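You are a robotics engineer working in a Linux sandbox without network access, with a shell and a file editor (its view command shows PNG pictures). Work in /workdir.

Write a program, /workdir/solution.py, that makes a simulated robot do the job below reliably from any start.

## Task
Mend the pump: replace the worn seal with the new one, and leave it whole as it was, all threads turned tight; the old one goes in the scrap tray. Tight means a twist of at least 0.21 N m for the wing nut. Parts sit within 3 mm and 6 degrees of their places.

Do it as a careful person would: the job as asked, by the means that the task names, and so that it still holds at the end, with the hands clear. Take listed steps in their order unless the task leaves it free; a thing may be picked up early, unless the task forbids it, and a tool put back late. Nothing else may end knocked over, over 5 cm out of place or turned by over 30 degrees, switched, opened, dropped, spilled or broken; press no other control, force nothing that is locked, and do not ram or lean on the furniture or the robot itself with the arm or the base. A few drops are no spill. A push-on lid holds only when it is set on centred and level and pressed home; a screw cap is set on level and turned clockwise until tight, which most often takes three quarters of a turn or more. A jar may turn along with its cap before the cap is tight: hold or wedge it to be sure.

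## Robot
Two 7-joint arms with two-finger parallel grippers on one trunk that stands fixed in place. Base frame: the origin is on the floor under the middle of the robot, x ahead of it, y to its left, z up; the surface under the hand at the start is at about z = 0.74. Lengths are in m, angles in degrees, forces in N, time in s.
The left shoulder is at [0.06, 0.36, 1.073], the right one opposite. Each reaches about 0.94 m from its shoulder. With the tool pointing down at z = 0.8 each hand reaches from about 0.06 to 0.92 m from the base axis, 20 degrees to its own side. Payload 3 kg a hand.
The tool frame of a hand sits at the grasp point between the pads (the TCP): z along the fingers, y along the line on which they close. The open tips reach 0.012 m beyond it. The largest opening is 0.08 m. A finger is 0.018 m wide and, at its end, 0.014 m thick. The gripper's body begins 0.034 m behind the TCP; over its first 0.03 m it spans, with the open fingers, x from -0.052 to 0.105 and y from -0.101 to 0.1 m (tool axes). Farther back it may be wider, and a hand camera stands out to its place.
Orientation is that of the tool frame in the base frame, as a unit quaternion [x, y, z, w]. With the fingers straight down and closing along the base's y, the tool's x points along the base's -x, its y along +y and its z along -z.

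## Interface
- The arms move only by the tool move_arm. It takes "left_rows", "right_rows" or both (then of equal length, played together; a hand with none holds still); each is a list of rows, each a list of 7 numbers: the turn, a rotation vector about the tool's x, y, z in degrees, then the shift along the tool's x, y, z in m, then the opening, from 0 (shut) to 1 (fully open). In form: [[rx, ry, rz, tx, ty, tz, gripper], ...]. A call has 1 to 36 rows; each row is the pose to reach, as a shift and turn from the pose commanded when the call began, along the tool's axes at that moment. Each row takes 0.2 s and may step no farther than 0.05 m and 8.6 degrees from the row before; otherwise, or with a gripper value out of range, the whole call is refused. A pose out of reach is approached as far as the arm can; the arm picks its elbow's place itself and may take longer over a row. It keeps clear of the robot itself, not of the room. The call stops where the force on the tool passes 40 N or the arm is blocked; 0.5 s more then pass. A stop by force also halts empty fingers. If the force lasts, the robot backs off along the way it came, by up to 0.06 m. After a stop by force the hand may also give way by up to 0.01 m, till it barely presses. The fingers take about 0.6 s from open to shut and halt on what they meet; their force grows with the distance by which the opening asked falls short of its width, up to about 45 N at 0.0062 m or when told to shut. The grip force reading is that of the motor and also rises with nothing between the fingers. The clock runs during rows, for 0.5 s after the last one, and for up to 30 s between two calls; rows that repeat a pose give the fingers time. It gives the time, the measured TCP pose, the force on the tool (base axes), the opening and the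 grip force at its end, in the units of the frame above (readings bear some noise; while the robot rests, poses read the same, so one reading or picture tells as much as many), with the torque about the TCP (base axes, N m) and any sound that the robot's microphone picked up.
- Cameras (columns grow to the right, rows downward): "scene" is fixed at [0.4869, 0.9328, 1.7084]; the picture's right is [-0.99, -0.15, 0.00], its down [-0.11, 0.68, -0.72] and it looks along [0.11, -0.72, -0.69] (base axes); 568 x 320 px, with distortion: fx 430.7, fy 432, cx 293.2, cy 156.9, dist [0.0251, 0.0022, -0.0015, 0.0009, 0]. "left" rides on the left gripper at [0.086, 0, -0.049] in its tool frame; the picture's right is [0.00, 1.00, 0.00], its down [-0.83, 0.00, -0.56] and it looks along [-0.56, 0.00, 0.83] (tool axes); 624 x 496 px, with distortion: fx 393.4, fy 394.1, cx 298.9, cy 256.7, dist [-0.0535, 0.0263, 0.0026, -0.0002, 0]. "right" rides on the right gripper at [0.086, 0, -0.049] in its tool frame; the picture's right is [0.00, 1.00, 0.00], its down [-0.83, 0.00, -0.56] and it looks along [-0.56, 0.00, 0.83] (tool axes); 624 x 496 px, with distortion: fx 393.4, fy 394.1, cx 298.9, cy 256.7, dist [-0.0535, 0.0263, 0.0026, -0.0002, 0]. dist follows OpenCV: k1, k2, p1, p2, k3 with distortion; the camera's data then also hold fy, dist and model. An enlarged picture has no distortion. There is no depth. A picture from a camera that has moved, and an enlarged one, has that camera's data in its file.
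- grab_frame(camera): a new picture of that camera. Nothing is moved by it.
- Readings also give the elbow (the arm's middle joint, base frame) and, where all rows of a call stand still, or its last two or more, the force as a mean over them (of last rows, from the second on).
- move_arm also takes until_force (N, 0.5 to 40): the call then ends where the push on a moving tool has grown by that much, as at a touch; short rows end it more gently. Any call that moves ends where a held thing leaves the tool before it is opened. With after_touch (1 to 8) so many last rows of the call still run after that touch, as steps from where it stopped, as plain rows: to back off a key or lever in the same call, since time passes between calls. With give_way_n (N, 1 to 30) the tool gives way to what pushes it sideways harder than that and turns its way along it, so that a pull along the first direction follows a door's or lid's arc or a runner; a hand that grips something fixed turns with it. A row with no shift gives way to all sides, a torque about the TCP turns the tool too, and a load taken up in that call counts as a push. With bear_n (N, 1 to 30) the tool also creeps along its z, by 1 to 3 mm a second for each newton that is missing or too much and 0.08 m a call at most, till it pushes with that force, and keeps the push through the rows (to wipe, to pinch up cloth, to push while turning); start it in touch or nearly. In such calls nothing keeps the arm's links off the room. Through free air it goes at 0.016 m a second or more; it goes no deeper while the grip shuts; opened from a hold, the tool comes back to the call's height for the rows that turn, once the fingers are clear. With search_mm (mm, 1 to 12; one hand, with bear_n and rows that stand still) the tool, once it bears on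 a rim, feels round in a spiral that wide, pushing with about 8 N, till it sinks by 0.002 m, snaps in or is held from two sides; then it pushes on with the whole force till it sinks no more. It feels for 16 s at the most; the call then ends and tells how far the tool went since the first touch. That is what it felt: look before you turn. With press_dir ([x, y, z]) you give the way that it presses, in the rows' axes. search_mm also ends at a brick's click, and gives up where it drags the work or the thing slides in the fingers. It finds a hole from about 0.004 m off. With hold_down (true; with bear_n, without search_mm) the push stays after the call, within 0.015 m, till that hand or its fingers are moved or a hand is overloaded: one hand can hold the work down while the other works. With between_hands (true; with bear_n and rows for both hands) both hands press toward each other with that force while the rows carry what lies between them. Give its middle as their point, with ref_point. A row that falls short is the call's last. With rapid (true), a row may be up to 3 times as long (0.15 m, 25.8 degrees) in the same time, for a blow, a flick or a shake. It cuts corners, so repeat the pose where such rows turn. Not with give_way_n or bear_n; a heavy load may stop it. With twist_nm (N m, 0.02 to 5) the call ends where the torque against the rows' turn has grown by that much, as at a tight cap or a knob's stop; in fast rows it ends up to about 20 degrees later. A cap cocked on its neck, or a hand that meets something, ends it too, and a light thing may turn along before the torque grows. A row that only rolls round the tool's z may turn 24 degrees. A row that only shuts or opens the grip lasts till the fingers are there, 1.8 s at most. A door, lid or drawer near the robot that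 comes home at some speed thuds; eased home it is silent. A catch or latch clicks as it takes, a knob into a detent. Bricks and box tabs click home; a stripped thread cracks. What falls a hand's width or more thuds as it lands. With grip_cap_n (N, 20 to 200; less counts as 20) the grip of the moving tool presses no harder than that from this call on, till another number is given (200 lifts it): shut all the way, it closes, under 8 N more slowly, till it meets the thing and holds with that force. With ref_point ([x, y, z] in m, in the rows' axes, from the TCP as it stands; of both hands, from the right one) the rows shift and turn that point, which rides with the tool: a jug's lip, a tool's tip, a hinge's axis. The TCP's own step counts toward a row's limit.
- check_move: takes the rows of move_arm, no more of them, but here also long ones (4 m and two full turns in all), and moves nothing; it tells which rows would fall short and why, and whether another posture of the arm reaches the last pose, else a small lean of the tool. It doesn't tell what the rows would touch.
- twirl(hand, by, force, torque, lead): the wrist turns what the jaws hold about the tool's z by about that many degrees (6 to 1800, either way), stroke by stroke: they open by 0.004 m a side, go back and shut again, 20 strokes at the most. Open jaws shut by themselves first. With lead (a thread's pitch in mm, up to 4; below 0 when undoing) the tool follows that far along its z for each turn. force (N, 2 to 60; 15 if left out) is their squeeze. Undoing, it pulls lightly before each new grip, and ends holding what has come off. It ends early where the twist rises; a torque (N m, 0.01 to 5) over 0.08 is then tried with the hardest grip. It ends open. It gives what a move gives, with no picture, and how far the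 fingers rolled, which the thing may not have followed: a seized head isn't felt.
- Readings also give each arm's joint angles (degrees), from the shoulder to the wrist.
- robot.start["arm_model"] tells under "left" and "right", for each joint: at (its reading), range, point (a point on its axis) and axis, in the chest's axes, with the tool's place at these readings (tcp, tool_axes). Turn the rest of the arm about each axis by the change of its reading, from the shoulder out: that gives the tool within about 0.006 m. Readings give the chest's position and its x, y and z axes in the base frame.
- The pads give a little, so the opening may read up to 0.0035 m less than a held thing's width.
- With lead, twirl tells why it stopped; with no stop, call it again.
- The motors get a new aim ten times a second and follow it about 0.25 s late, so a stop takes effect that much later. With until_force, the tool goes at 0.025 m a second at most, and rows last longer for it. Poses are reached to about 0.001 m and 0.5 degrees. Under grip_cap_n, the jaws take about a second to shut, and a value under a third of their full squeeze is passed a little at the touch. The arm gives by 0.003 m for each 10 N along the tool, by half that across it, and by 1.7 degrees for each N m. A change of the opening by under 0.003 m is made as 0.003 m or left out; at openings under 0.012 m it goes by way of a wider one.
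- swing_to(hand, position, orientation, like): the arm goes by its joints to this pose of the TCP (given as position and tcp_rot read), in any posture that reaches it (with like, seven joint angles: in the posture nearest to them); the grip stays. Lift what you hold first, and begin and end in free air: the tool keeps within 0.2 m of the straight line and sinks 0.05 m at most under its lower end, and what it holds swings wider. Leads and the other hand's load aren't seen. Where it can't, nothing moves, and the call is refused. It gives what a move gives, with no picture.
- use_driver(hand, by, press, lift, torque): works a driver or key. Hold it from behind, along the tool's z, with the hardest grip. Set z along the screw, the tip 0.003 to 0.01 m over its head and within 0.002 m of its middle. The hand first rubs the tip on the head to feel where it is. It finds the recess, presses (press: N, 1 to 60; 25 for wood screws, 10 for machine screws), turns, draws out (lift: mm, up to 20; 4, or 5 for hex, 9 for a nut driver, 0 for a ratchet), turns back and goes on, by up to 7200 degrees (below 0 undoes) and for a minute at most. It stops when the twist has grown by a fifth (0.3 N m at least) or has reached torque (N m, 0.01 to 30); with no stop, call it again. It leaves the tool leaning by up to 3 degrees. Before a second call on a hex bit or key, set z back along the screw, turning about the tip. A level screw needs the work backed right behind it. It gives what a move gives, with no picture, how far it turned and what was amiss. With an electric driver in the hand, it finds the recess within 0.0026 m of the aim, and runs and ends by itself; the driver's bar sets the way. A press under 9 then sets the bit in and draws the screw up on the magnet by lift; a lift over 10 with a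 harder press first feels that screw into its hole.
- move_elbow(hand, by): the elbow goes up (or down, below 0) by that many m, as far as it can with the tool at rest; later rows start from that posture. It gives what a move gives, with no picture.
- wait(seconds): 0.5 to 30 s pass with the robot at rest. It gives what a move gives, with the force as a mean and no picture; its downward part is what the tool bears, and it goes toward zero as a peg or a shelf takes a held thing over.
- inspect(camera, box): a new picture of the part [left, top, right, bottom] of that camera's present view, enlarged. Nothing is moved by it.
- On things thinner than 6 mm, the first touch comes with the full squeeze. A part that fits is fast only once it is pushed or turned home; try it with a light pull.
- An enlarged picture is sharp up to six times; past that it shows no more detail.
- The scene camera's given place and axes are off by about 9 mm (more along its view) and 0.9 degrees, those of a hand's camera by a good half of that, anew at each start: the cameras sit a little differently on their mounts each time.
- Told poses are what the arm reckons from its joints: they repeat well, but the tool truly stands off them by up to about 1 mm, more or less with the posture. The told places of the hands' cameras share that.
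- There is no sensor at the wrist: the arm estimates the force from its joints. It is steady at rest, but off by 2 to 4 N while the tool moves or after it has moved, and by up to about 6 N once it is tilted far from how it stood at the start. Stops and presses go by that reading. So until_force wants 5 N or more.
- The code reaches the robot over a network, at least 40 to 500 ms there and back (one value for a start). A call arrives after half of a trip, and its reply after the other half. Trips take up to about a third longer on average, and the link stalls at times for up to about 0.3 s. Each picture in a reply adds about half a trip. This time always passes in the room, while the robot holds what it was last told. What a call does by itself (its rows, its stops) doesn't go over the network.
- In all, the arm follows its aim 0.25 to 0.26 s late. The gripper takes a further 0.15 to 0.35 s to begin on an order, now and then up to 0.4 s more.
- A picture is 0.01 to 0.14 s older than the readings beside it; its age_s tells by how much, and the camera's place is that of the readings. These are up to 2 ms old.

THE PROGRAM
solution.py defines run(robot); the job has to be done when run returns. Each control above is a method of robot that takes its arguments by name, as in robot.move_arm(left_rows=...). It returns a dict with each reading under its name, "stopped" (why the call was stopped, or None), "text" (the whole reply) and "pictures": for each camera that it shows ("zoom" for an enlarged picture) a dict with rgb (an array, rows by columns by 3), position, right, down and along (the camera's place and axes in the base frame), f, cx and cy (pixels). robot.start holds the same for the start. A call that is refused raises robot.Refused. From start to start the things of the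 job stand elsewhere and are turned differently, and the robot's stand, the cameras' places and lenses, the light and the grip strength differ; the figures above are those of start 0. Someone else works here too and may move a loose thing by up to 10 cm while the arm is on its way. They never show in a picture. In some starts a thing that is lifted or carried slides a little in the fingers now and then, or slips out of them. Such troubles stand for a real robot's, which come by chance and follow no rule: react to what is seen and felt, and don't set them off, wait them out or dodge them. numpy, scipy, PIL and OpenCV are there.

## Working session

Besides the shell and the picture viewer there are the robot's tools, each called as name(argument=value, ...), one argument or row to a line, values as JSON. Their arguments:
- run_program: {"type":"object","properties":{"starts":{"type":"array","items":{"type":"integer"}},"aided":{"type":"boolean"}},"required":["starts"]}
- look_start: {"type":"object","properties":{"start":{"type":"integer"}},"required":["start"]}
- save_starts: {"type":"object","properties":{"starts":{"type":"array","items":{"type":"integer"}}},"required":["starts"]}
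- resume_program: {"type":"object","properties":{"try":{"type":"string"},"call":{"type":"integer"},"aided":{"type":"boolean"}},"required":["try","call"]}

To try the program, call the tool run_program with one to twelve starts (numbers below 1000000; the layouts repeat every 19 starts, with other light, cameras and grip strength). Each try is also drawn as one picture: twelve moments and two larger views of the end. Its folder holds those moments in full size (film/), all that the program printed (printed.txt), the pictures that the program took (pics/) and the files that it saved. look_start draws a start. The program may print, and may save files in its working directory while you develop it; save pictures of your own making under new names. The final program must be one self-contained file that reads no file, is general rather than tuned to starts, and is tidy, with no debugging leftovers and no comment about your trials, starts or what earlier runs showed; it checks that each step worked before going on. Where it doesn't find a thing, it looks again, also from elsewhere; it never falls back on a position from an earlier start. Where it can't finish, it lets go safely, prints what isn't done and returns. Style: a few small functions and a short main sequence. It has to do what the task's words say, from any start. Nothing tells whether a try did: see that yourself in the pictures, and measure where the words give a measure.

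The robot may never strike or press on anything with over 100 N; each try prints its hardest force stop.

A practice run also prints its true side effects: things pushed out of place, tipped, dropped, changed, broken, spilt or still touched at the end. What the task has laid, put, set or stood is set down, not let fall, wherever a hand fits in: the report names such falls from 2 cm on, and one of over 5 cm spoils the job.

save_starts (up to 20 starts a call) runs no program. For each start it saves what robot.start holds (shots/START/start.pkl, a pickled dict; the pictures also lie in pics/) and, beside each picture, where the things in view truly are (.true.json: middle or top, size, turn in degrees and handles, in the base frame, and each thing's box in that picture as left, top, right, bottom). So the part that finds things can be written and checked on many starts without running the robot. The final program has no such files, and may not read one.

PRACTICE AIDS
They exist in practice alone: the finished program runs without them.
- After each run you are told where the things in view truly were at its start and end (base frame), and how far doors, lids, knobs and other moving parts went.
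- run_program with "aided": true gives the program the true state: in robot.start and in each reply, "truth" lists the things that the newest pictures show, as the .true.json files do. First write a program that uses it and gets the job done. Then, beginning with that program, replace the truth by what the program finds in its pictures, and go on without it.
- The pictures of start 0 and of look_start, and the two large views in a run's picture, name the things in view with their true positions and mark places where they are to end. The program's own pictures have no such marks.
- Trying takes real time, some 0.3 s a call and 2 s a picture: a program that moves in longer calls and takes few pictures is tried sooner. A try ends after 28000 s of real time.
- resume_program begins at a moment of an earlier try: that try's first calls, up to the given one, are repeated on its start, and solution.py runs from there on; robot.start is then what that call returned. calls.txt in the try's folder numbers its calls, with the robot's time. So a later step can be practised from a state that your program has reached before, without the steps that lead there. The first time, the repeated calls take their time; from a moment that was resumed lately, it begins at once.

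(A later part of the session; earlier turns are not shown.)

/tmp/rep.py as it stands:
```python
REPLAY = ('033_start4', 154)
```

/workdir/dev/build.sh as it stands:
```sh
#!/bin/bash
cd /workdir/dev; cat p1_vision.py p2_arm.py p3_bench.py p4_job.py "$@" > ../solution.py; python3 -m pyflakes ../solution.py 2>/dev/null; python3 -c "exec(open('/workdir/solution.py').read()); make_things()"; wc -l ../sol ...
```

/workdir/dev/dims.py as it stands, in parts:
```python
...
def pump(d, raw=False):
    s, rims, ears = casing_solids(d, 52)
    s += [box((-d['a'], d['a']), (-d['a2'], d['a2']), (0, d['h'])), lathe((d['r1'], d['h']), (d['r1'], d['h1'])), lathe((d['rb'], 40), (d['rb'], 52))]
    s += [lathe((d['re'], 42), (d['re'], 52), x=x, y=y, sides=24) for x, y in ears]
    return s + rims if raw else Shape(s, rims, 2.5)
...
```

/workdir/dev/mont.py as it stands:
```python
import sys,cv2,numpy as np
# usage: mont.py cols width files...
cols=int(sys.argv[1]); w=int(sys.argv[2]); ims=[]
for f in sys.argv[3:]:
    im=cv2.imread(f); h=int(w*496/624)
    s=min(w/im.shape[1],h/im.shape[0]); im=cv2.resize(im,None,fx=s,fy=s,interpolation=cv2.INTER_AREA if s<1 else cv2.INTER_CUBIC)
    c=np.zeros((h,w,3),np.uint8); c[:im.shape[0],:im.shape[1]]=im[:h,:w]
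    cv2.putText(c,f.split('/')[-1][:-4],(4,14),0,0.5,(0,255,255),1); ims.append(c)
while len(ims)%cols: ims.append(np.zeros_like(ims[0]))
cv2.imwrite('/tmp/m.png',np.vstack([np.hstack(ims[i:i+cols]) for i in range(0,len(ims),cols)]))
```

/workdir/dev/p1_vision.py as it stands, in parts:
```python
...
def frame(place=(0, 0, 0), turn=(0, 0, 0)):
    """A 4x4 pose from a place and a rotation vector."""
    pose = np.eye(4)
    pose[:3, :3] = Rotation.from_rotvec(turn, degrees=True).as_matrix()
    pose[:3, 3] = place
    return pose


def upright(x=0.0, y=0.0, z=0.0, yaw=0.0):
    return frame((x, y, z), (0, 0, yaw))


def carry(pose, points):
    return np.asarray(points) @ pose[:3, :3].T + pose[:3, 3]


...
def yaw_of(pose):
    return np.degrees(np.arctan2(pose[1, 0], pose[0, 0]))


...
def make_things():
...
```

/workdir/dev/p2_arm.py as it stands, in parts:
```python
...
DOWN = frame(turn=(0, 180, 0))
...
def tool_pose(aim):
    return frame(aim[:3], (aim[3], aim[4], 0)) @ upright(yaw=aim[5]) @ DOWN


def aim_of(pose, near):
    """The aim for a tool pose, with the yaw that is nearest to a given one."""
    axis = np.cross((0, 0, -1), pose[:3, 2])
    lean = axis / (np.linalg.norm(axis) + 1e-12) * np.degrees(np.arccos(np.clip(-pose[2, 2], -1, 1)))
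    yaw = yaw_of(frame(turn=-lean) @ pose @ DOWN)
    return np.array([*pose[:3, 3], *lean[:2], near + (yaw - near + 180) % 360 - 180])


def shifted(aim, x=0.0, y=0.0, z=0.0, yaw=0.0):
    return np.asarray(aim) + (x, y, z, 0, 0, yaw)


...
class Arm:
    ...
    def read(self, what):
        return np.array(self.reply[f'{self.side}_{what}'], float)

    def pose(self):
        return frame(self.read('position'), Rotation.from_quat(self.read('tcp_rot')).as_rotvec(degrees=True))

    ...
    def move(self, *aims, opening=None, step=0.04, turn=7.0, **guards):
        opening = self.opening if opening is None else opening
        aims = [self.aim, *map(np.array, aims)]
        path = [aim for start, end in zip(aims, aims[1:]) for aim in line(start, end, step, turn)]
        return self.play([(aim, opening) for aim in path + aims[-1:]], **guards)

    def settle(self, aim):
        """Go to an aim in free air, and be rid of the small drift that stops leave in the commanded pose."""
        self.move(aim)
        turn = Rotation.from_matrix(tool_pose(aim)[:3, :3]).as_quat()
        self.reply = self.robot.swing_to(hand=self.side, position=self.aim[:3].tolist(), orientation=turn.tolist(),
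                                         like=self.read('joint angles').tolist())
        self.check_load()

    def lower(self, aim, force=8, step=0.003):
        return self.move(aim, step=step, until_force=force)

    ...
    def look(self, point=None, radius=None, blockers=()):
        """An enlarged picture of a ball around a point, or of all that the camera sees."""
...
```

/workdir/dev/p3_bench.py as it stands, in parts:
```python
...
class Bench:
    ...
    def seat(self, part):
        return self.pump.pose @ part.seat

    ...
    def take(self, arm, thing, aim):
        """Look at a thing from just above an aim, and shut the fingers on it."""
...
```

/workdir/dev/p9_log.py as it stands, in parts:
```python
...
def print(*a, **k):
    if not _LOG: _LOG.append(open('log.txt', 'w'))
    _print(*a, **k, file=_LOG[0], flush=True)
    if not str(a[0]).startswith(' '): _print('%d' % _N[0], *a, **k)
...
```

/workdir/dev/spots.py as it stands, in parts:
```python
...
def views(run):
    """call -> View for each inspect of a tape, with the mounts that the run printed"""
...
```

View /tmp/m.png

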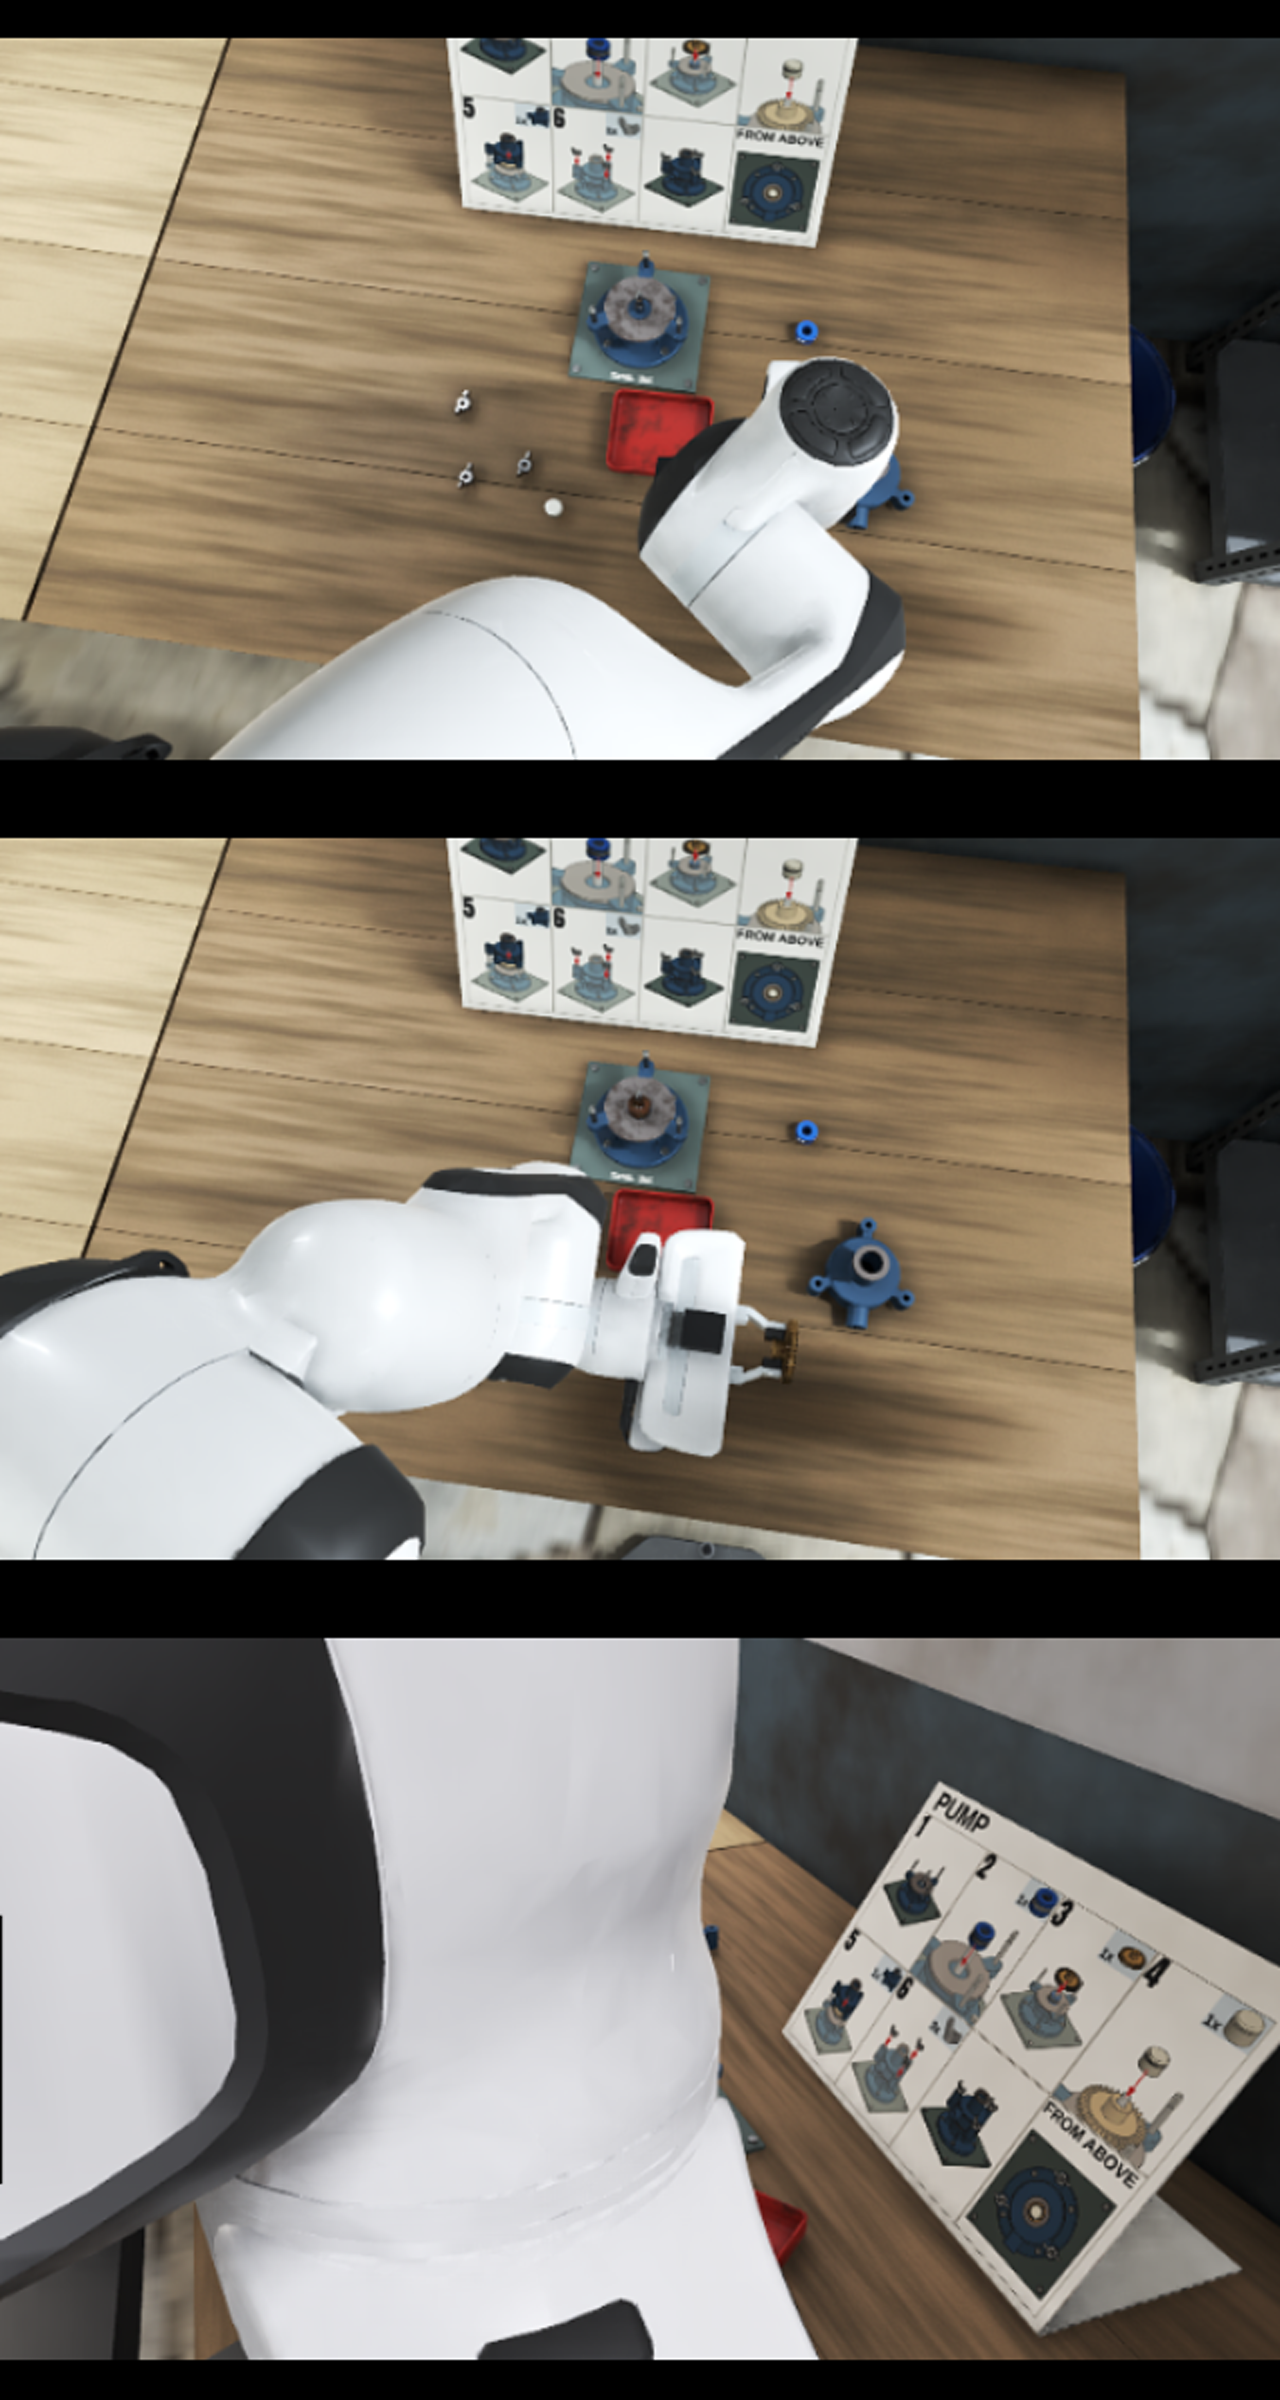

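```bash
cd /workdir/dev; cat > x4.py <<'E'

_lift = lift_off
def lift_off(bench, part):
    if part.name != 'impeller': return _lift(bench, part)
    left, right = bench.left, bench.right
    rb = left.robot.robot.robot
    bench.take(left, part, np.array([*carry(part.pose, (0, 0, part.grip)), 0, 0, -20]))
    p = bench.pump.pose[:3, 3]
    a = aim_of(upright(*p, 50) @ upright(-0.2, 0, 0.10) @ frame(turn=(0, -35, 0)) @ DOWN, 50)
    right.move(shifted(a, z=0.1), a)
    def seal():
        t = {x['name']: x for x in rb.grab_frame(camera='right')['truth']}.get('worn seal')
        return t and t['centre'][2]
    z0 = seal()
    left.move(shifted(left.aim, z=0.034), step=0.004); t0 = left.reply['clock']; out = []
    for k in range(45):
        z = seal()
        if not out or out[-1][1] != z: out.append((round(left.reply['clock'] - t0), z))
        if z and z < 0.8: break
        left.reply = rb.wait(seconds=1 if k < 10 else 4)
    print('SEAL', z0, out, 'until %.0f' % (left.reply['clock'] - t0), left.read('finger_gap'))
    raise SystemExit
E
./build.sh p9_log.py x4.py
```

```text
1035 ../solution.py
```

run_program(
  starts=[4,9,11,13,19,20,21,22,25,26],
  aided=true,
)

```text
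start 4: the program ran to its end; ended at 495 s after 191 calls; force stops 0; side effects: ps impeller is still touched; picture: runs/035_start4/film.png
truly, at the start (base frame, m): new seal middle [0.691, -0.028, 0.747], turned 32.0 degrees; three eared casing middle [0.676, 0.16, 0.823], turned -90.0 degrees; impeller retainer middle [0.675, 0.16, 0.828], turned -90.0 degrees; wing nut middle [0.726, 0.16, 0.826], turned -90.0 degrees; wing nut middle [0.653, 0.206, 0.826], turned -90.0 degrees; wing nut middle [0.653, 0.114, 0.826], turned -90.0 degrees; scrap top [0.548, 0.119, 0.744], turned 92.0 degrees; scrap tray middle [0.548, 0.119, 0.751], turned 92.0 degrees
truly, at the end (base frame, m): new seal middle [0.691, -0.028, 0.747], turned 32.0 degrees; vaned impeller middle [0.675, 0.16, 0.846], turned -91.0 degrees; three eared casing middle [0.536, -0.1, 0.771], turned -91.0 degrees; wing nut middle [0.474, 0.32, 0.748], turned -15.0 degrees; wing nut middle [0.495, 0.26, 0.748], turned -16.0 degrees; wing nut middle [0.555, 0.34, 0.748], turned -14.0 degrees; worn seal middle [0.675, 0.16, 0.796], turned -67.0 degrees; scrap top [0.548, 0.119, 0.744], turned 92.0 degrees; scrap tray middle [0.548, 0.119, 0.751], turned 92.0 degrees; leaflet middle [0.894, 0.183, 0.873], turned -89.0 degrees
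153 SEAL 0.796 [(0, 0.83), (54, 0.796)] until 54 0.0179

start 9: the program ran to its end; ended at 543 s after 205 calls; force stops 0; side effects: ps impeller is still touched; picture: runs/035_start9/film.png
truly, at the start (base frame, m): new seal middle [0.667, 0.271, 0.747], turned -58.0 degrees; three eared casing middle [0.626, 0.11, 0.823], turned -90.0 degrees; impeller retainer middle [0.625, 0.11, 0.828], turned -90.0 degrees; wing nut middle [0.676, 0.11, 0.826], turned -90.0 degrees; wing nut middle [0.603, 0.156, 0.826], turned -90.0 degrees; wing nut middle [0.603, 0.064, 0.826], turned -90.0 degrees; scrap top [0.613, -0.048, 0.744], turned 125.0 degrees; scrap tray middle [0.613, -0.048, 0.751], turned 125.0 degrees; leaflet middle [0.888, -0.016, 0.873], turned -93.0 degrees
truly, at the end (base frame, m): new seal middle [0.667, 0.271, 0.747], turned -58.0 degrees; vaned impeller middle [0.625, 0.109, 0.846], turned -90.0 degrees; three eared casing middle [0.766, 0.41, 0.771], turned -92.0 degrees; impeller retainer middle [0.424, 0.27, 0.747], turned -89.0 degrees; wing nut middle [0.444, 0.15, 0.748], turned -15.0 degrees; wing nut middle [0.445, 0.209, 0.748], turned -14.0 degrees; wing nut middle [0.506, 0.29, 0.748], turned -14.0 degrees; worn seal middle [0.625, 0.11, 0.796], turned -74.0 degrees; scrap top [0.613, -0.048, 0.744], turned 125.0 degrees; scrap tray middle [0.613, -0.048, 0.751], turned 125.0 degrees; leaflet middle [0.888, -0.016, 0.873], turned -93.0 degrees
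155 SEAL 0.796 [(0, 0.83), (87, 0.796)] until 87 0.0182

start 11: the program ran to its end; ended at 588 s after 221 calls; force stops 0; side effects: ps impeller is still touched; picture: runs/035_start11/film.png
truly, at the start (base frame, m): new seal middle [0.657, 0.157, 0.747], turned 103.0 degrees; three eared casing middle [0.726, 0.01, 0.823], turned -90.0 degrees; wing nut middle [0.776, 0.01, 0.826], turned -90.0 degrees; wing nut middle [0.703, 0.056, 0.826], turned -90.0 degrees; wing nut middle [0.703, -0.036, 0.826], turned -90.0 degrees; scrap top [0.601, -0.11, 0.744], turned -14.0 degrees; scrap tray middle [0.601, -0.11, 0.751], turned -14.0 degrees
truly, at the end (base frame, m): new seal middle [0.657, 0.157, 0.747], turned 103.0 degrees; vaned impeller middle [0.725, 0.01, 0.846], turned -90.0 degrees; three eared casing middle [0.747, 0.31, 0.771], turned -91.0 degrees; impeller retainer middle [0.505, 0.17, 0.747], turned -89.0 degrees; wing nut middle [0.545, 0.05, 0.748], turned -14.0 degrees; wing nut middle [0.545, 0.11, 0.748], turned -14.0 degrees; wing nut middle [0.585, 0.19, 0.748], turned -14.0 degrees; worn seal middle [0.725, 0.01, 0.796], turned -84.0 degrees; scrap top [0.601, -0.11, 0.744], turned -14.0 degrees; scrap tray middle [0.601, -0.11, 0.751], turned -14.0 degrees; leaflet middle [1.009, -0.089, 0.873], turned -88.0 degrees
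153 SEAL 0.796 [(0, 0.83), (38, 0.829), (42, 0.83), (47, 0.829), (52, 0.83), (62, 0.829), (129, 0.796)] until 129 0.0185

start 13: the program ran to its end; ended at 545 s after 189 calls; force stops 0; side effects: ps impeller is still touched; picture: runs/035_start13/film.png
truly, at the start (base frame, m): new seal middle [0.609, 0.214, 0.747], turned 60.0 degrees; three eared casing middle [0.626, 0.06, 0.823], turned -90.0 degrees; impeller retainer middle [0.625, 0.06, 0.828], turned -90.0 degrees; wing nut middle [0.676, 0.06, 0.826], turned -90.0 degrees; wing nut middle [0.603, 0.106, 0.826], turned -90.0 degrees; wing nut middle [0.603, 0.014, 0.826], turned -90.0 degrees; scrap top [0.685, -0.19, 0.744], turned -90.0 degrees; scrap tray middle [0.685, -0.19, 0.751], turned -90.0 degrees
truly, at the end (base frame, m): new seal middle [0.609, 0.214, 0.747], turned 60.0 degrees; vaned impeller middle [0.625, 0.06, 0.847], turned -91.0 degrees; three eared casing middle [0.486, -0.181, 0.771], turned -92.0 degrees; impeller retainer middle [0.425, 0.219, 0.747], turned -89.0 degrees; wing nut middle [0.443, 0.099, 0.748], turned -15.0 degrees; wing nut middle [0.444, 0.16, 0.748], turned -15.0 degrees; wing nut middle [0.503, 0.239, 0.748], turned -14.0 degrees; worn seal middle [0.625, 0.06, 0.796], turned -74.0 degrees; scrap top [0.685, -0.19, 0.744], turned -90.0 degrees; scrap tray middle [0.685, -0.19, 0.751], turned -90.0 degrees; leaflet middle [0.851, 0.148, 0.873], turned -82.0 degrees
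153 SEAL 0.796 [(0, 0.83), (60, 0.796)] until 60 0.018

start 19: the program ran to its end; ended at 539 s after 203 calls; force stops 0; side effects: ps impeller is still touched; picture: runs/035_start19/film.png
truly, at the start (base frame, m): new seal middle [0.571, -0.064, 0.747], turned 117.0 degrees; three eared casing middle [0.676, 0.16, 0.823], turned -90.0 degrees; impeller retainer middle [0.675, 0.16, 0.828], turned -90.0 degrees; wing nut middle [0.726, 0.16, 0.826], turned -90.0 degrees; wing nut middle [0.653, 0.206, 0.826], turned -90.0 degrees; wing nut middle [0.653, 0.114, 0.826], turned -90.0 degrees; scrap top [0.723, 0.007, 0.744], turned -88.0 degrees; scrap tray middle [0.723, 0.007, 0.751], turned -88.0 degrees
truly, at the end (base frame, m): new seal middle [0.571, -0.064, 0.747], turned 117.0 degrees; vaned impeller middle [0.675, 0.16, 0.846], turned -91.0 degrees; three eared casing middle [0.417, 0.059, 0.771], turned -92.0 degrees; impeller retainer middle [0.476, 0.319, 0.747], turned -88.0 degrees; wing nut middle [0.496, 0.199, 0.748], turned -15.0 degrees; wing nut middle [0.496, 0.259, 0.748], turned -13.0 degrees; wing nut middle [0.555, 0.339, 0.748], turned -14.0 degrees; worn seal middle [0.675, 0.16, 0.796], turned -96.0 degrees; scrap top [0.723, 0.007, 0.744], turned -88.0 degrees; scrap tray middle [0.723, 0.007, 0.751], turned -88.0 degrees; leaflet middle [0.931, 0.111, 0.873], turned -102.0 degrees
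153 SEAL 0.796 [(0, 0.83), (81, 0.829), (85, 0.796)] until 85 0.018

start 20: the program ran to its end; ended at 584 s after 211 calls; force stops 0; side effects: ps impeller is still touched; picture: runs/035_start20/film.png
truly, at the start (base frame, m): new seal middle [0.744, 0.272, 0.747], turned 35.0 degrees; three eared casing middle [0.776, 0.16, 0.823], turned -90.0 degrees; wing nut middle [0.826, 0.16, 0.826], turned -90.0 degrees; wing nut middle [0.753, 0.206, 0.826], turned -90.0 degrees; wing nut middle [0.753, 0.114, 0.826], turned -90.0 degrees; scrap top [0.673, 0.028, 0.744], turned -44.0 degrees; scrap tray middle [0.673, 0.028, 0.751], turned -44.0 degrees
truly, at the end (base frame, m): new seal middle [0.744, 0.272, 0.747], turned 35.0 degrees; vaned impeller middle [0.775, 0.16, 0.846], turned -92.0 degrees; three eared casing middle [0.496, 0.46, 0.771], turned -91.0 degrees; impeller retainer middle [0.574, 0.32, 0.747], turned -89.0 degrees; wing nut middle [0.594, 0.2, 0.748], turned -15.0 degrees; wing nut middle [0.595, 0.26, 0.748], turned -14.0 degrees; wing nut middle [0.654, 0.34, 0.748], turned -15.0 degrees; worn seal middle [0.775, 0.16, 0.796], turned -94.0 degrees; scrap top [0.673, 0.028, 0.744], turned -44.0 degrees; scrap tray middle [0.673, 0.028, 0.751], turned -44.0 degrees; leaflet middle [0.997, 0.244, 0.873], turned -78.0 degrees
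155 SEAL 0.796 [(0, 0.829), (106, 0.796)] until 106 0.0181

start 21: the program ran to its end; ended at 536 s after 195 calls; force stops 0; side effects: ps impeller is still touched; picture: runs/035_start21/film.png
truly, at the start (base frame, m): new seal middle [0.735, 0.166, 0.747], turned -3.0 degrees; three eared casing middle [0.626, 0.21, 0.823], turned -90.0 degrees; impeller retainer middle [0.625, 0.21, 0.828], turned -90.0 degrees; wing nut middle [0.676, 0.21, 0.826], turned -90.0 degrees; wing nut middle [0.603, 0.256, 0.826], turned -90.0 degrees; wing nut middle [0.603, 0.164, 0.826], turned -90.0 degrees; scrap top [0.685, -0.04, 0.744], turned -90.0 degrees; scrap tray middle [0.685, -0.04, 0.751], turned -90.0 degrees; leaflet middle [0.899, 0.115, 0.873], turned -85.0 degrees
truly, at the end (base frame, m): new seal middle [0.735, 0.166, 0.747], turned -3.0 degrees; vaned impeller middle [0.625, 0.21, 0.846], turned -91.0 degrees; three eared casing middle [0.666, 0.51, 0.771], turned -92.0 degrees; impeller retainer middle [0.424, 0.37, 0.747], turned -90.0 degrees; wing nut middle [0.444, 0.25, 0.748], turned -15.0 degrees; wing nut middle [0.445, 0.309, 0.748], turned -14.0 degrees; wing nut middle [0.504, 0.39, 0.748], turned -15.0 degrees; worn seal middle [0.625, 0.209, 0.796], turned -76.0 degrees; scrap top [0.685, -0.04, 0.744], turned -90.0 degrees; scrap tray middle [0.685, -0.04, 0.751], turned -90.0 degrees; leaflet middle [0.899, 0.115, 0.873], turned -85.0 degrees
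153 SEAL 0.796 [(0, 0.83), (65, 0.829), (70, 0.796)] until 70 0.018

start 22: the program ran to its end; ended at 615 s after 209 calls; force stops 0; side effects: ps impeller is still touched; picture: runs/035_start22/film.png
truly, at the start (base frame, m): new seal middle [0.814, 0.094, 0.747], turned 124.0 degrees; three eared casing middle [0.676, 0.11, 0.823], turned -90.0 degrees; impeller retainer middle [0.675, 0.11, 0.828], turned -90.0 degrees; wing nut middle [0.726, 0.11, 0.826], turned -90.0 degrees; wing nut middle [0.653, 0.156, 0.826], turned -90.0 degrees; wing nut middle [0.653, 0.064, 0.826], turned -90.0 degrees; scrap top [0.57, -0.021, 0.744], turned -33.0 degrees; scrap tray middle [0.57, -0.021, 0.751], turned -33.0 degrees
truly, at the end (base frame, m): new seal middle [0.814, 0.094, 0.747], turned 124.0 degrees; vaned impeller middle [0.675, 0.11, 0.846], turned -91.0 degrees; three eared casing middle [0.716, 0.41, 0.771], turned -92.0 degrees; impeller retainer middle [0.475, 0.27, 0.747], turned -90.0 degrees; wing nut middle [0.495, 0.15, 0.748], turned -15.0 degrees; wing nut middle [0.495, 0.21, 0.748], turned -15.0 degrees; wing nut middle [0.554, 0.29, 0.748], turned -15.0 degrees; worn seal middle [0.675, 0.11, 0.796], turned -90.0 degrees; scrap top [0.57, -0.021, 0.744], turned -33.0 degrees; scrap tray middle [0.57, -0.021, 0.751], turned -33.0 degrees; leaflet middle [0.957, -0.015, 0.873], turned -94.0 degrees
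157 SEAL 0.796 [(0, 0.83), (97, 0.829), (108, 0.796)] until 108 0.0183

start 25: the program ran to its end; ended at 582 s after 205 calls; force stops 0; side effects: ps impeller is still touched; picture: runs/035_start25/film.png
truly, at the start (base frame, m): new seal middle [0.67, 0.148, 0.747], turned -25.0 degrees; three eared casing middle [0.626, 0.06, 0.823], turned -90.0 degrees; wing nut middle [0.676, 0.06, 0.826], turned -90.0 degrees; wing nut middle [0.603, 0.106, 0.826], turned -90.0 degrees; wing nut middle [0.603, 0.014, 0.826], turned -90.0 degrees; scrap top [0.602, -0.1, 0.744], turned -124.0 degrees; scrap tray middle [0.602, -0.1, 0.751], turned -124.0 degrees; leaflet middle [0.876, -0.073, 0.873], turned -80.0 degrees
truly, at the end (base frame, m): new seal middle [0.67, 0.148, 0.747], turned -25.0 degrees; vaned impeller middle [0.625, 0.06, 0.846], turned -91.0 degrees; three eared casing middle [0.387, -0.06, 0.771], turned -91.0 degrees; impeller retainer middle [0.425, 0.221, 0.747], turned -89.0 degrees; wing nut middle [0.445, 0.1, 0.748], turned -15.0 degrees; wing nut middle [0.445, 0.16, 0.748], turned -16.0 degrees; wing nut middle [0.506, 0.239, 0.748], turned -15.0 degrees; worn seal middle [0.625, 0.06, 0.796], turned -103.0 degrees; scrap top [0.602, -0.1, 0.744], turned -124.0 degrees; scrap tray middle [0.602, -0.1, 0.751], turned -124.0 degrees; leaflet middle [0.876, -0.073, 0.873], turned -80.0 degrees
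153 SEAL 0.796 [(0, 0.83), (99, 0.796)] until 99 0.0182

start 26: the program ran to its end; ended at 559 s after 203 calls; force stops 0; side effects: ps impeller is still touched; picture: runs/035_start26/film.png
truly, at the start (base frame, m): new seal middle [0.772, 0.233, 0.747], turned 15.0 degrees; three eared casing middle [0.726, 0.11, 0.823], turned -90.0 degrees; wing nut middle [0.776, 0.11, 0.826], turned -90.0 degrees; wing nut middle [0.703, 0.156, 0.826], turned -90.0 degrees; wing nut middle [0.703, 0.064, 0.826], turned -90.0 degrees; scrap top [0.785, -0.14, 0.744], turned -90.0 degrees; scrap tray middle [0.785, -0.14, 0.751], turned -90.0 degrees
truly, at the end (base frame, m): new seal middle [0.772, 0.233, 0.747], turned 15.0 degrees; vaned impeller middle [0.725, 0.11, 0.846], turned -91.0 degrees; three eared casing middle [0.466, 0.009, 0.771], turned -92.0 degrees; impeller retainer middle [0.525, 0.269, 0.747], turned -89.0 degrees; wing nut middle [0.545, 0.15, 0.748], turned -15.0 degrees; wing nut middle [0.545, 0.21, 0.748], turned -14.0 degrees; wing nut middle [0.605, 0.289, 0.748], turned -14.0 degrees; worn seal middle [0.725, 0.11, 0.796], turned -92.0 degrees; scrap tray middle [0.785, -0.14, 0.751], turned -90.0 degrees; leaflet middle [0.977, 0.208, 0.873], turned -105.0 degrees
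153 SEAL 0.796 [(0, 0.83), (2, 0.829), (91, 0.796)] until 91 0.0181
```

```bash
cd /workdir/dev; grep -n "take<lift_off\|spot impeller\|lift_off" ../runs/035_start11/log.txt | tail -5 | cut -c1-150; cat > x4.py <<'E'

_lift = lift_off
def lift_off(bench, part):
    if part.name != 'impeller': return _lift(bench, part)
    left, right = bench.left, bench.right
    rb = left.robot.robot.robot
    bench.take(left, part, np.array([*carry(part.pose, (0, 0, part.grip)), 0, 0, -20]))
    p = bench.pump.pose[:3, 3]
    a = aim_of(upright(*p, 50) @ upright(-0.2, 0, 0.10) @ frame(turn=(0, -35, 0)) @ DOWN, 50)
    right.move(shifted(a, z=0.1), a)
    a0 = left.aim.copy()
    def rep(tag):
        t = {x['name']: x for x in rb.grab_frame(camera='right')['truth']}
        s, i = t.get('worn seal'), t.get('vaned impeller')
        print(tag, '%.0f' % left.reply['clock'], 'seal', s and (s['centre'], s.get('tilt')), 'imp', i and (i['centre'], i.get('tilt')), 'F', left.read('wrist_force'), left.read('wrist_torque'), left.read('position'), left.reply['stopped'])
        return s and s['centre'][2] > 0.8
    def up(z): left.move(shifted(a0, z=z), step=0.004)
    def about(z, tx, ty):
        foot = a0[:3] + (0, 0, z - part.grip)
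        return aim_of(frame(foot, (tx, ty, 0)) @ frame(-foot) @ tool_pose(shifted(a0, z=z)), -20)
    def reset():
        up(.022); left.settle(shifted(a0, z=.022)); left.lower(shifted(a0, z=-.001), 14); up(.021); return rep('reset')
    up(.021); rep('lifted')
    right.look(p + (0, 0, .08), .03)
    for t in (3, 6, 9):
        for tx, ty in ((t, 0), (-t, 0), (0, t), (0, -t)):
            left.move(about(.021, tx, ty), turn=3)
            if not rep('tilt %d %d' % (tx, ty)): break
            if (tx, ty) == (9, 0): right.look(p + (0, 0, .08), .03)
        else: continue
        break
    reset()
    up(.031)
    for d in (.003, .005, .008, .011):
        left.move(shifted(a0, y=d, z=.031), step=.002)
        right.look(p + (0, 0, .085), .03)
        if not rep('wipe %.3f' % d): break
    left.move(shifted(a0, z=.031), step=.002)
    reset()
    for d in (.003, .006):
        up(.004); left.move(shifted(a0, y=d, z=.004), shifted(a0, y=d, z=.026), step=.002)
        if not rep('drag %.3f' % d): break
        up(.026)
    raise SystemExit
E
echo "REPLAY = ('035_start11', 151)" > /tmp/rep.py; ./build.sh p9_log.py /tmp/rep.py x4.py;  sed -n '148,156p' ../runs/035_start11/calls.txt
```

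```text
144:    146 spot impeller span 0.008 agree 0.55 [0.7255 0.0094 0.8031] yaw -7.1 moved [ 0.2 -0.2  0. ]
148:  150 451s l grip<take<lift_off n2 [0.7261 0.0095 0.8245] [  0.1  -0.  -27. ] F [0.0, 2.2, 2.2] Tz -0.06 gap 0.0185  
149:    151 spot impeller span 0.004 agree 0.51 [0.7262 0.0091 0.8031] yaw -4.0 moved [ 0.7 -0.3  0. ]
150:  152 456s r move<lift_off<mend n17 [ 0.5971 -0.1432  0.8394] [ 27.  -22.5  50.2] F [-5.5, 1.3, 0.3] Tz -0.47 gap 0.08  
151:  153 459s l move<lift_off<mend n10 [0.7257 0.0098 0.8584] [  0.1  -0.1 -27.1] F [0.5, 0.9, 0.2] Tz -0.01 gap 0.0185  
1058 ../solution.py
148 447.5 s swing_to
149 449.9 s move_arm
150 451.3 s move_arm
151 451.5 s inspect
152 455.9 s move_arm
153 456.0 s grab_frame
154 458.7 s move_arm
155 458.8 s grab_frame
156 460.5 s wait
```

resume_program(
  try="runs/035_start11",
  call=151,
  aided=true,
)

```text
start 11: the program ran to its end; ended at 528 s after 42 calls; force stops 0; side effects: ps impeller is still touched; picture: runs/036_start11/film.png
truly, at the start (base frame, m): new seal middle [0.657, 0.157, 0.747], turned 103.0 degrees; three eared casing middle [0.726, 0.01, 0.823], turned -90.0 degrees; wing nut middle [0.776, 0.01, 0.826], turned -90.0 degrees; wing nut middle [0.703, 0.056, 0.826], turned -90.0 degrees; wing nut middle [0.703, -0.036, 0.826], turned -90.0 degrees; scrap top [0.601, -0.11, 0.744], turned -14.0 degrees; scrap tray middle [0.601, -0.11, 0.751], turned -14.0 degrees
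truly, at the end (base frame, m): new seal middle [0.657, 0.157, 0.747], turned 103.0 degrees; vaned impeller middle [0.724, 0.013, 0.838], turned -92.0 degrees; three eared casing middle [0.747, 0.31, 0.771], turned -91.0 degrees; impeller retainer middle [0.505, 0.17, 0.747], turned -89.0 degrees; wing nut middle [0.545, 0.05, 0.748], turned -14.0 degrees; wing nut middle [0.545, 0.11, 0.748], turned -14.0 degrees; wing nut middle [0.585, 0.19, 0.748], turned -14.0 degrees; worn seal middle [0.725, 0.01, 0.796], turned -91.0 degrees; scrap top [0.601, -0.11, 0.744], turned -14.0 degrees; scrap tray middle [0.601, -0.11, 0.751], turned -14.0 degrees; leaflet middle [1.009, -0.089, 0.873], turned -88.0 degrees
153 lifted 488 seal ([0.724, 0.01, 0.817], 0) imp ([0.724, 0.01, 0.833], 0) F [-1.  -0.1 -1.6] [ 0.07 -0.11 -0.01] [0.7256 0.0098 0.8457] None
155 tilt 3 0 489 seal ([0.724, 0.01, 0.817], 3) imp ([0.724, 0.009, 0.833], 3) F [ 1.4 -0.3 -1.9] [-0.16  0.08 -0.02] [0.7252 0.0082 0.8461] None
156 tilt -3 0 491 seal ([0.725, 0.01, 0.817], 3) imp ([0.725, 0.011, 0.834], 3) F [-0.3  0.5 -1. ] [ 0.04 -0.07 -0.03] [0.7262 0.0109 0.8463] None
157 tilt 0 3 492 seal ([0.724, 0.01, 0.817], 2) imp ([0.725, 0.01, 0.833], 2) F [1.  0.6 1.4] [-0.11 -0.02  0.01] [0.7265 0.0097 0.8453] None
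158 tilt 0 -3 493 seal ([0.725, 0.01, 0.817], 4) imp ([0.724, 0.01, 0.833], 4) F [0.5 1.3 0.4] [-0.25  0.01 -0.02] [0.7247 0.0092 0.8454] None
159 tilt 6 0 495 seal ([0.725, 0.01, 0.817], 5) imp ([0.724, 0.009, 0.833], 5) F [-2.  -0.4  0.8] [-0.03 -0.09  0.07] [0.7256 0.0068 0.8456] None
160 tilt -6 0 497 seal ([0.725, 0.01, 0.817], 6) imp ([0.725, 0.011, 0.833], 6) F [ 1.6  1.7 -0.4] [ 0.05  0.09 -0.04] [0.7259 0.0123 0.8456] None
161 tilt 0 6 499 seal ([0.725, 0.01, 0.817], 5) imp ([0.726, 0.01, 0.833], 5) F [ 1.1  1.4 -0.7] [-0.23  0.05  0.03] [0.728  0.0096 0.8456] None
162 tilt 0 -6 500 seal ([0.725, 0.01, 0.817], 7) imp ([0.723, 0.01, 0.833], 6) F [-0.3  0.2 -0.7] [-0.02  0.13  0.02] [0.723  0.0093 0.8453] None
163 tilt 9 0 502 seal ([0.725, 0.01, 0.796], 0) imp ([0.725, 0.009, 0.833], 8) F [1.3 1.1 0.7] [-0.1   0.07 -0.03] [0.7256 0.0065 0.8458] None
168 reset 510 seal ([0.725, 0.01, 0.796], 0) imp ([0.725, 0.01, 0.833], 2) F [1.1 1.7 0.7] [-0.27  0.13  0.05] [0.7256 0.0098 0.8458] None
171 wipe 0.003 513 seal ([0.725, 0.01, 0.796], 0) imp ([0.724, 0.013, 0.843], 2) F [1.7 1.4 1.1] [-0.24  0.21  0.16] [0.725  0.0126 0.8557] None
177 reset 522 seal ([0.725, 0.01, 0.796], 0) imp ([0.725, 0.01, 0.833], 2) F [-0.6  0.9  0. ] [-0.07 -0.05 -0.1 ] [0.7257 0.01   0.8455] None
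179 drag 0.003 528 seal ([0.725, 0.01, 0.796], 0) imp ([0.724, 0.013, 0.838], 3) F [-0.1 -0.7  0.3] [-0.03  0.01 -0.11] [0.7253 0.0123 0.85  ] None
```

```bash
cd /workdir/dev
cat > t6.py <<'E'
exec(open('spots.py').read())
T=make_things(); imp=T['impeller']
fs=[]
for run,calls in (('033_start11',(146,199,216)),('035_start11',(146,)),('033_start13',(146,)),('033_start4',(148,))):
    V=views(run)
    for c in calls:
        v=V[c]; im=(np.exp(v.log)-12).round().clip(0,255).astype(np.uint8)[:,:,::-1]
        cv2.imwrite('/tmp/rp/i%s_%d.png'%(run,c), im); fs.append('/tmp/rp/i%s_%d.png'%(run,c))
os.system('python3 mont.py 3 500 '+' '.join(fs))
E
python3 t6.py
```

```text
Traceback (most recent call last):
  File "/workdir/dev/t6.py", line 7, in <module>
    v=V[c]; im=(np.exp(v.log)-12).round().clip(0,255).astype(np.uint8)[:,:,::-1]
      ~^^^
KeyError: 146
```

View /tmp/m.png

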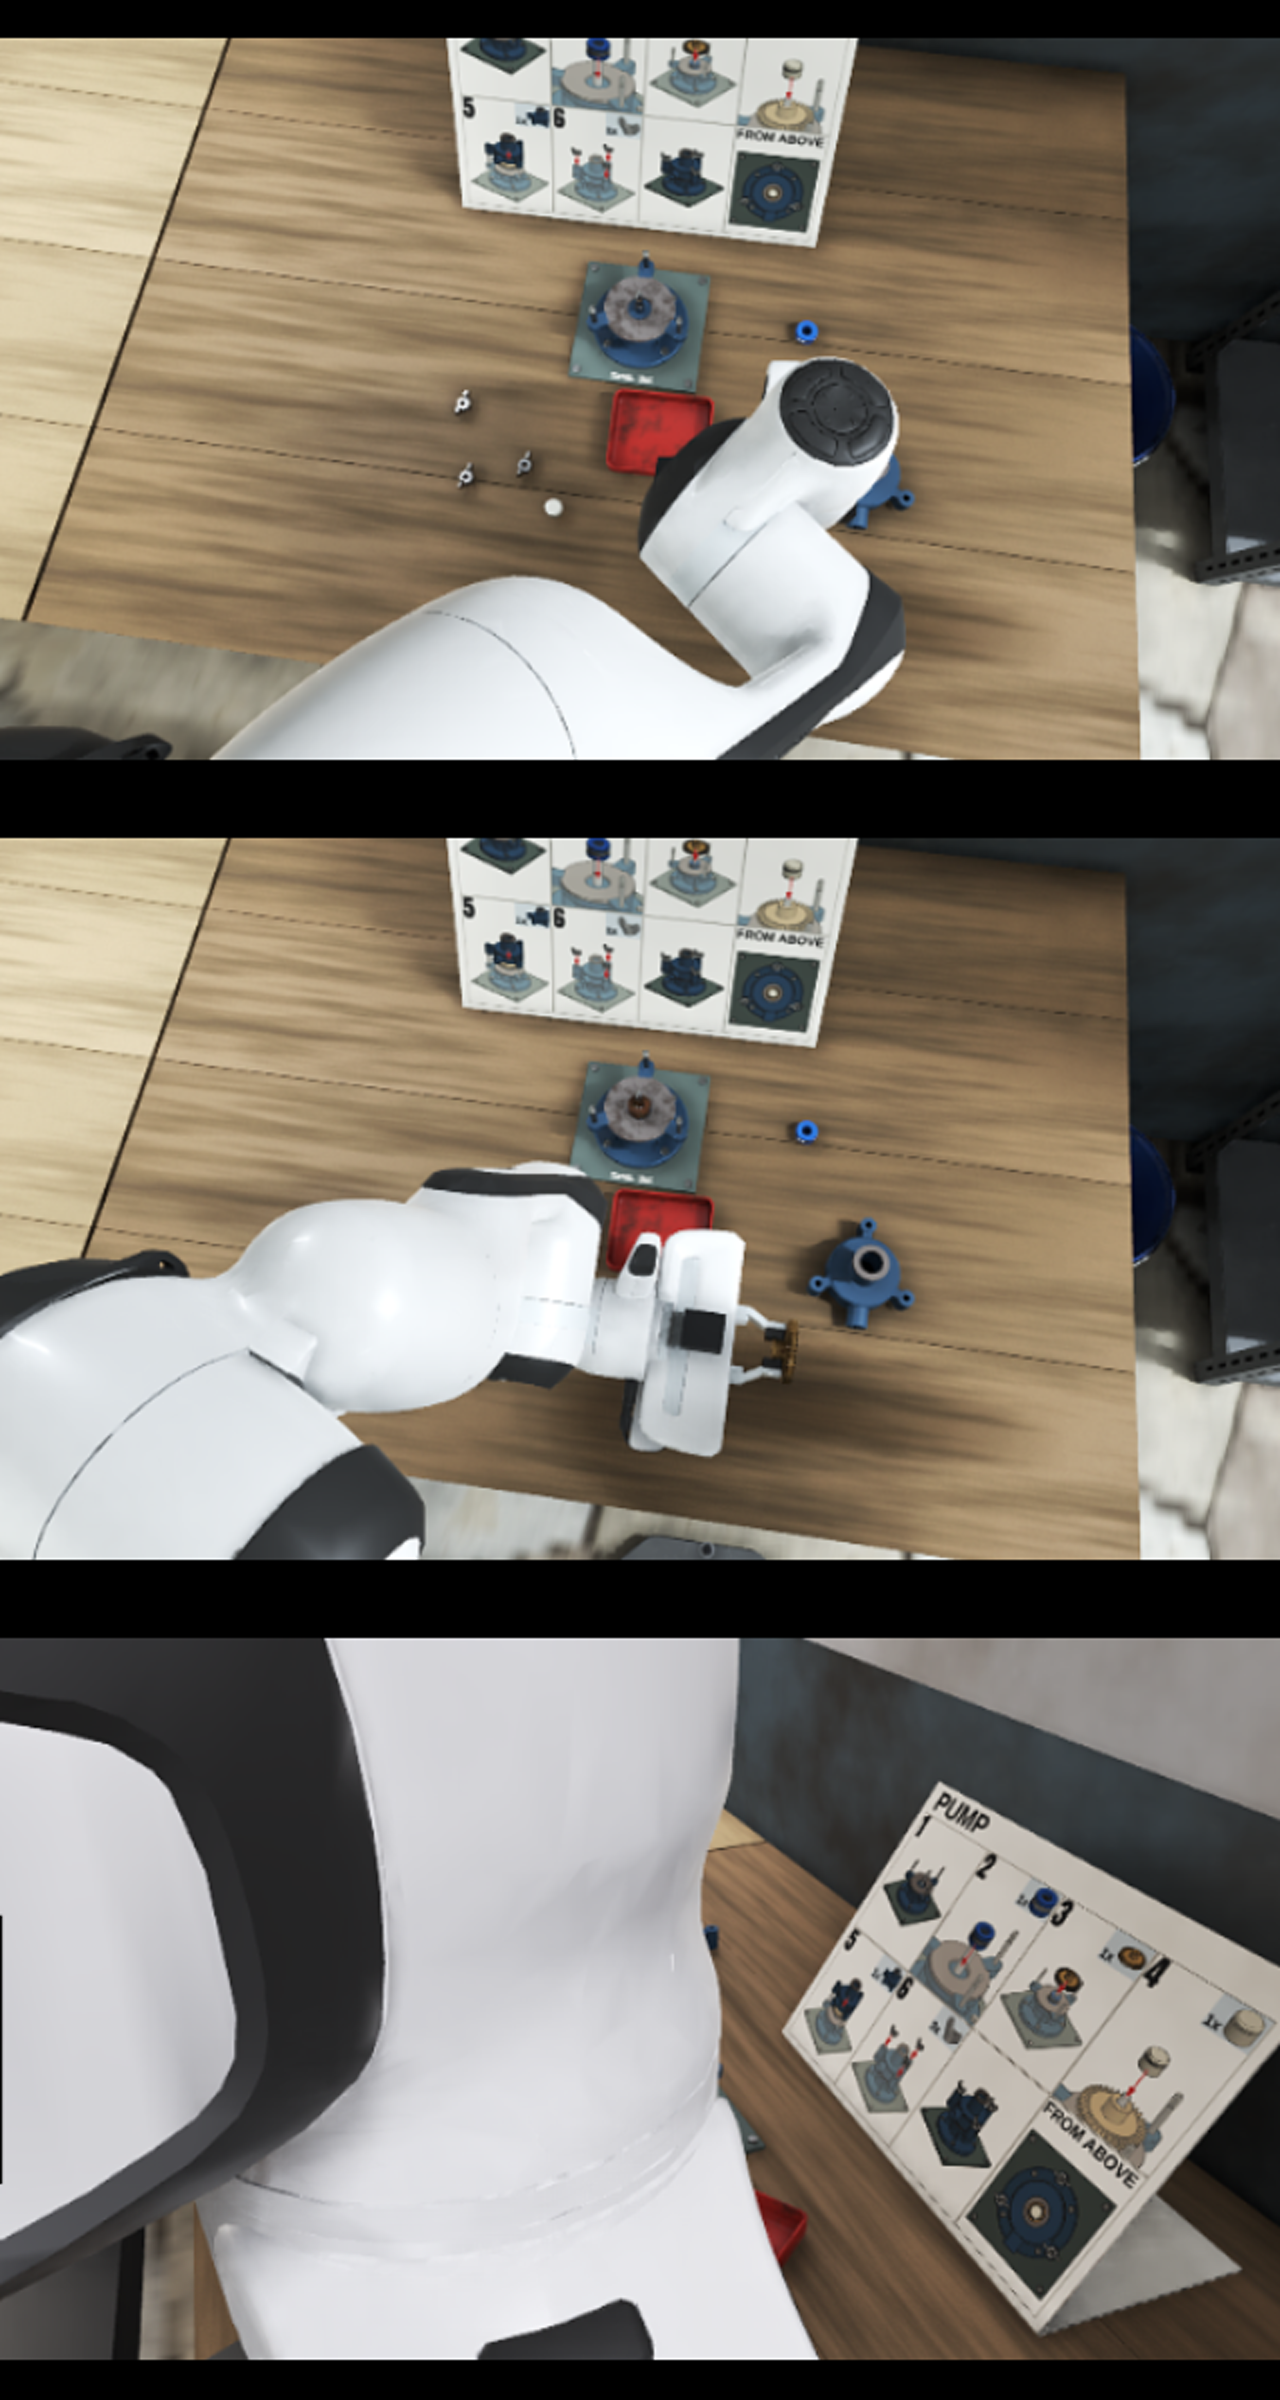

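```bash
cd /workdir/dev; rm /tmp/m.png; cat >> spots.py <<'E'
def spots(run, pattern):
    """(call, span, agreement, pose) of each logged spot whose name matches"""
    import re
    out = []
    for m in re.finditer(r'(\d+) spot (%s) span (\S+) agree (\S+) \[(.*?)\] yaw (\S+)' % pattern, open('/workdir/runs/' + run + '/log.txt').read()):
        out.append((int(m[1]), float(m[3]), float(m[4]), upright(*np.array(m[5].split(), float), float(m[6]))))
    return out
def save(v, name):
    cv2.imwrite('/tmp/rp/' + name + '.png', (np.exp(v.log)-12).round().clip(0,255).astype(np.uint8)[:,:,::-1]); return '/tmp/rp/' + name + '.png'
print = _print
E
cat > t6.py <<'E'
exec(open('spots.py').read())
fs=[]
for run in ('033_start11','035_start11','033_start13','035_start22'):
    V=views(run)
    for c,span,a,p in spots(run,'impeller'):
        if span>.005: fs.append(save(V[c],'i%s_%d'%(run,c))); print(run,c,a,yaw_of(p))
os.system('python3 mont.py 3 450 '+' '.join(fs))
E
python3 t6.py
```

```text
033_start11 148 0.56 2.9
033_start11 199 0.64 1.2
035_start11 146 0.55 -7.1
033_start13 146 0.59 -7.299999999999999
035_start22 150 0.57 0.0
```

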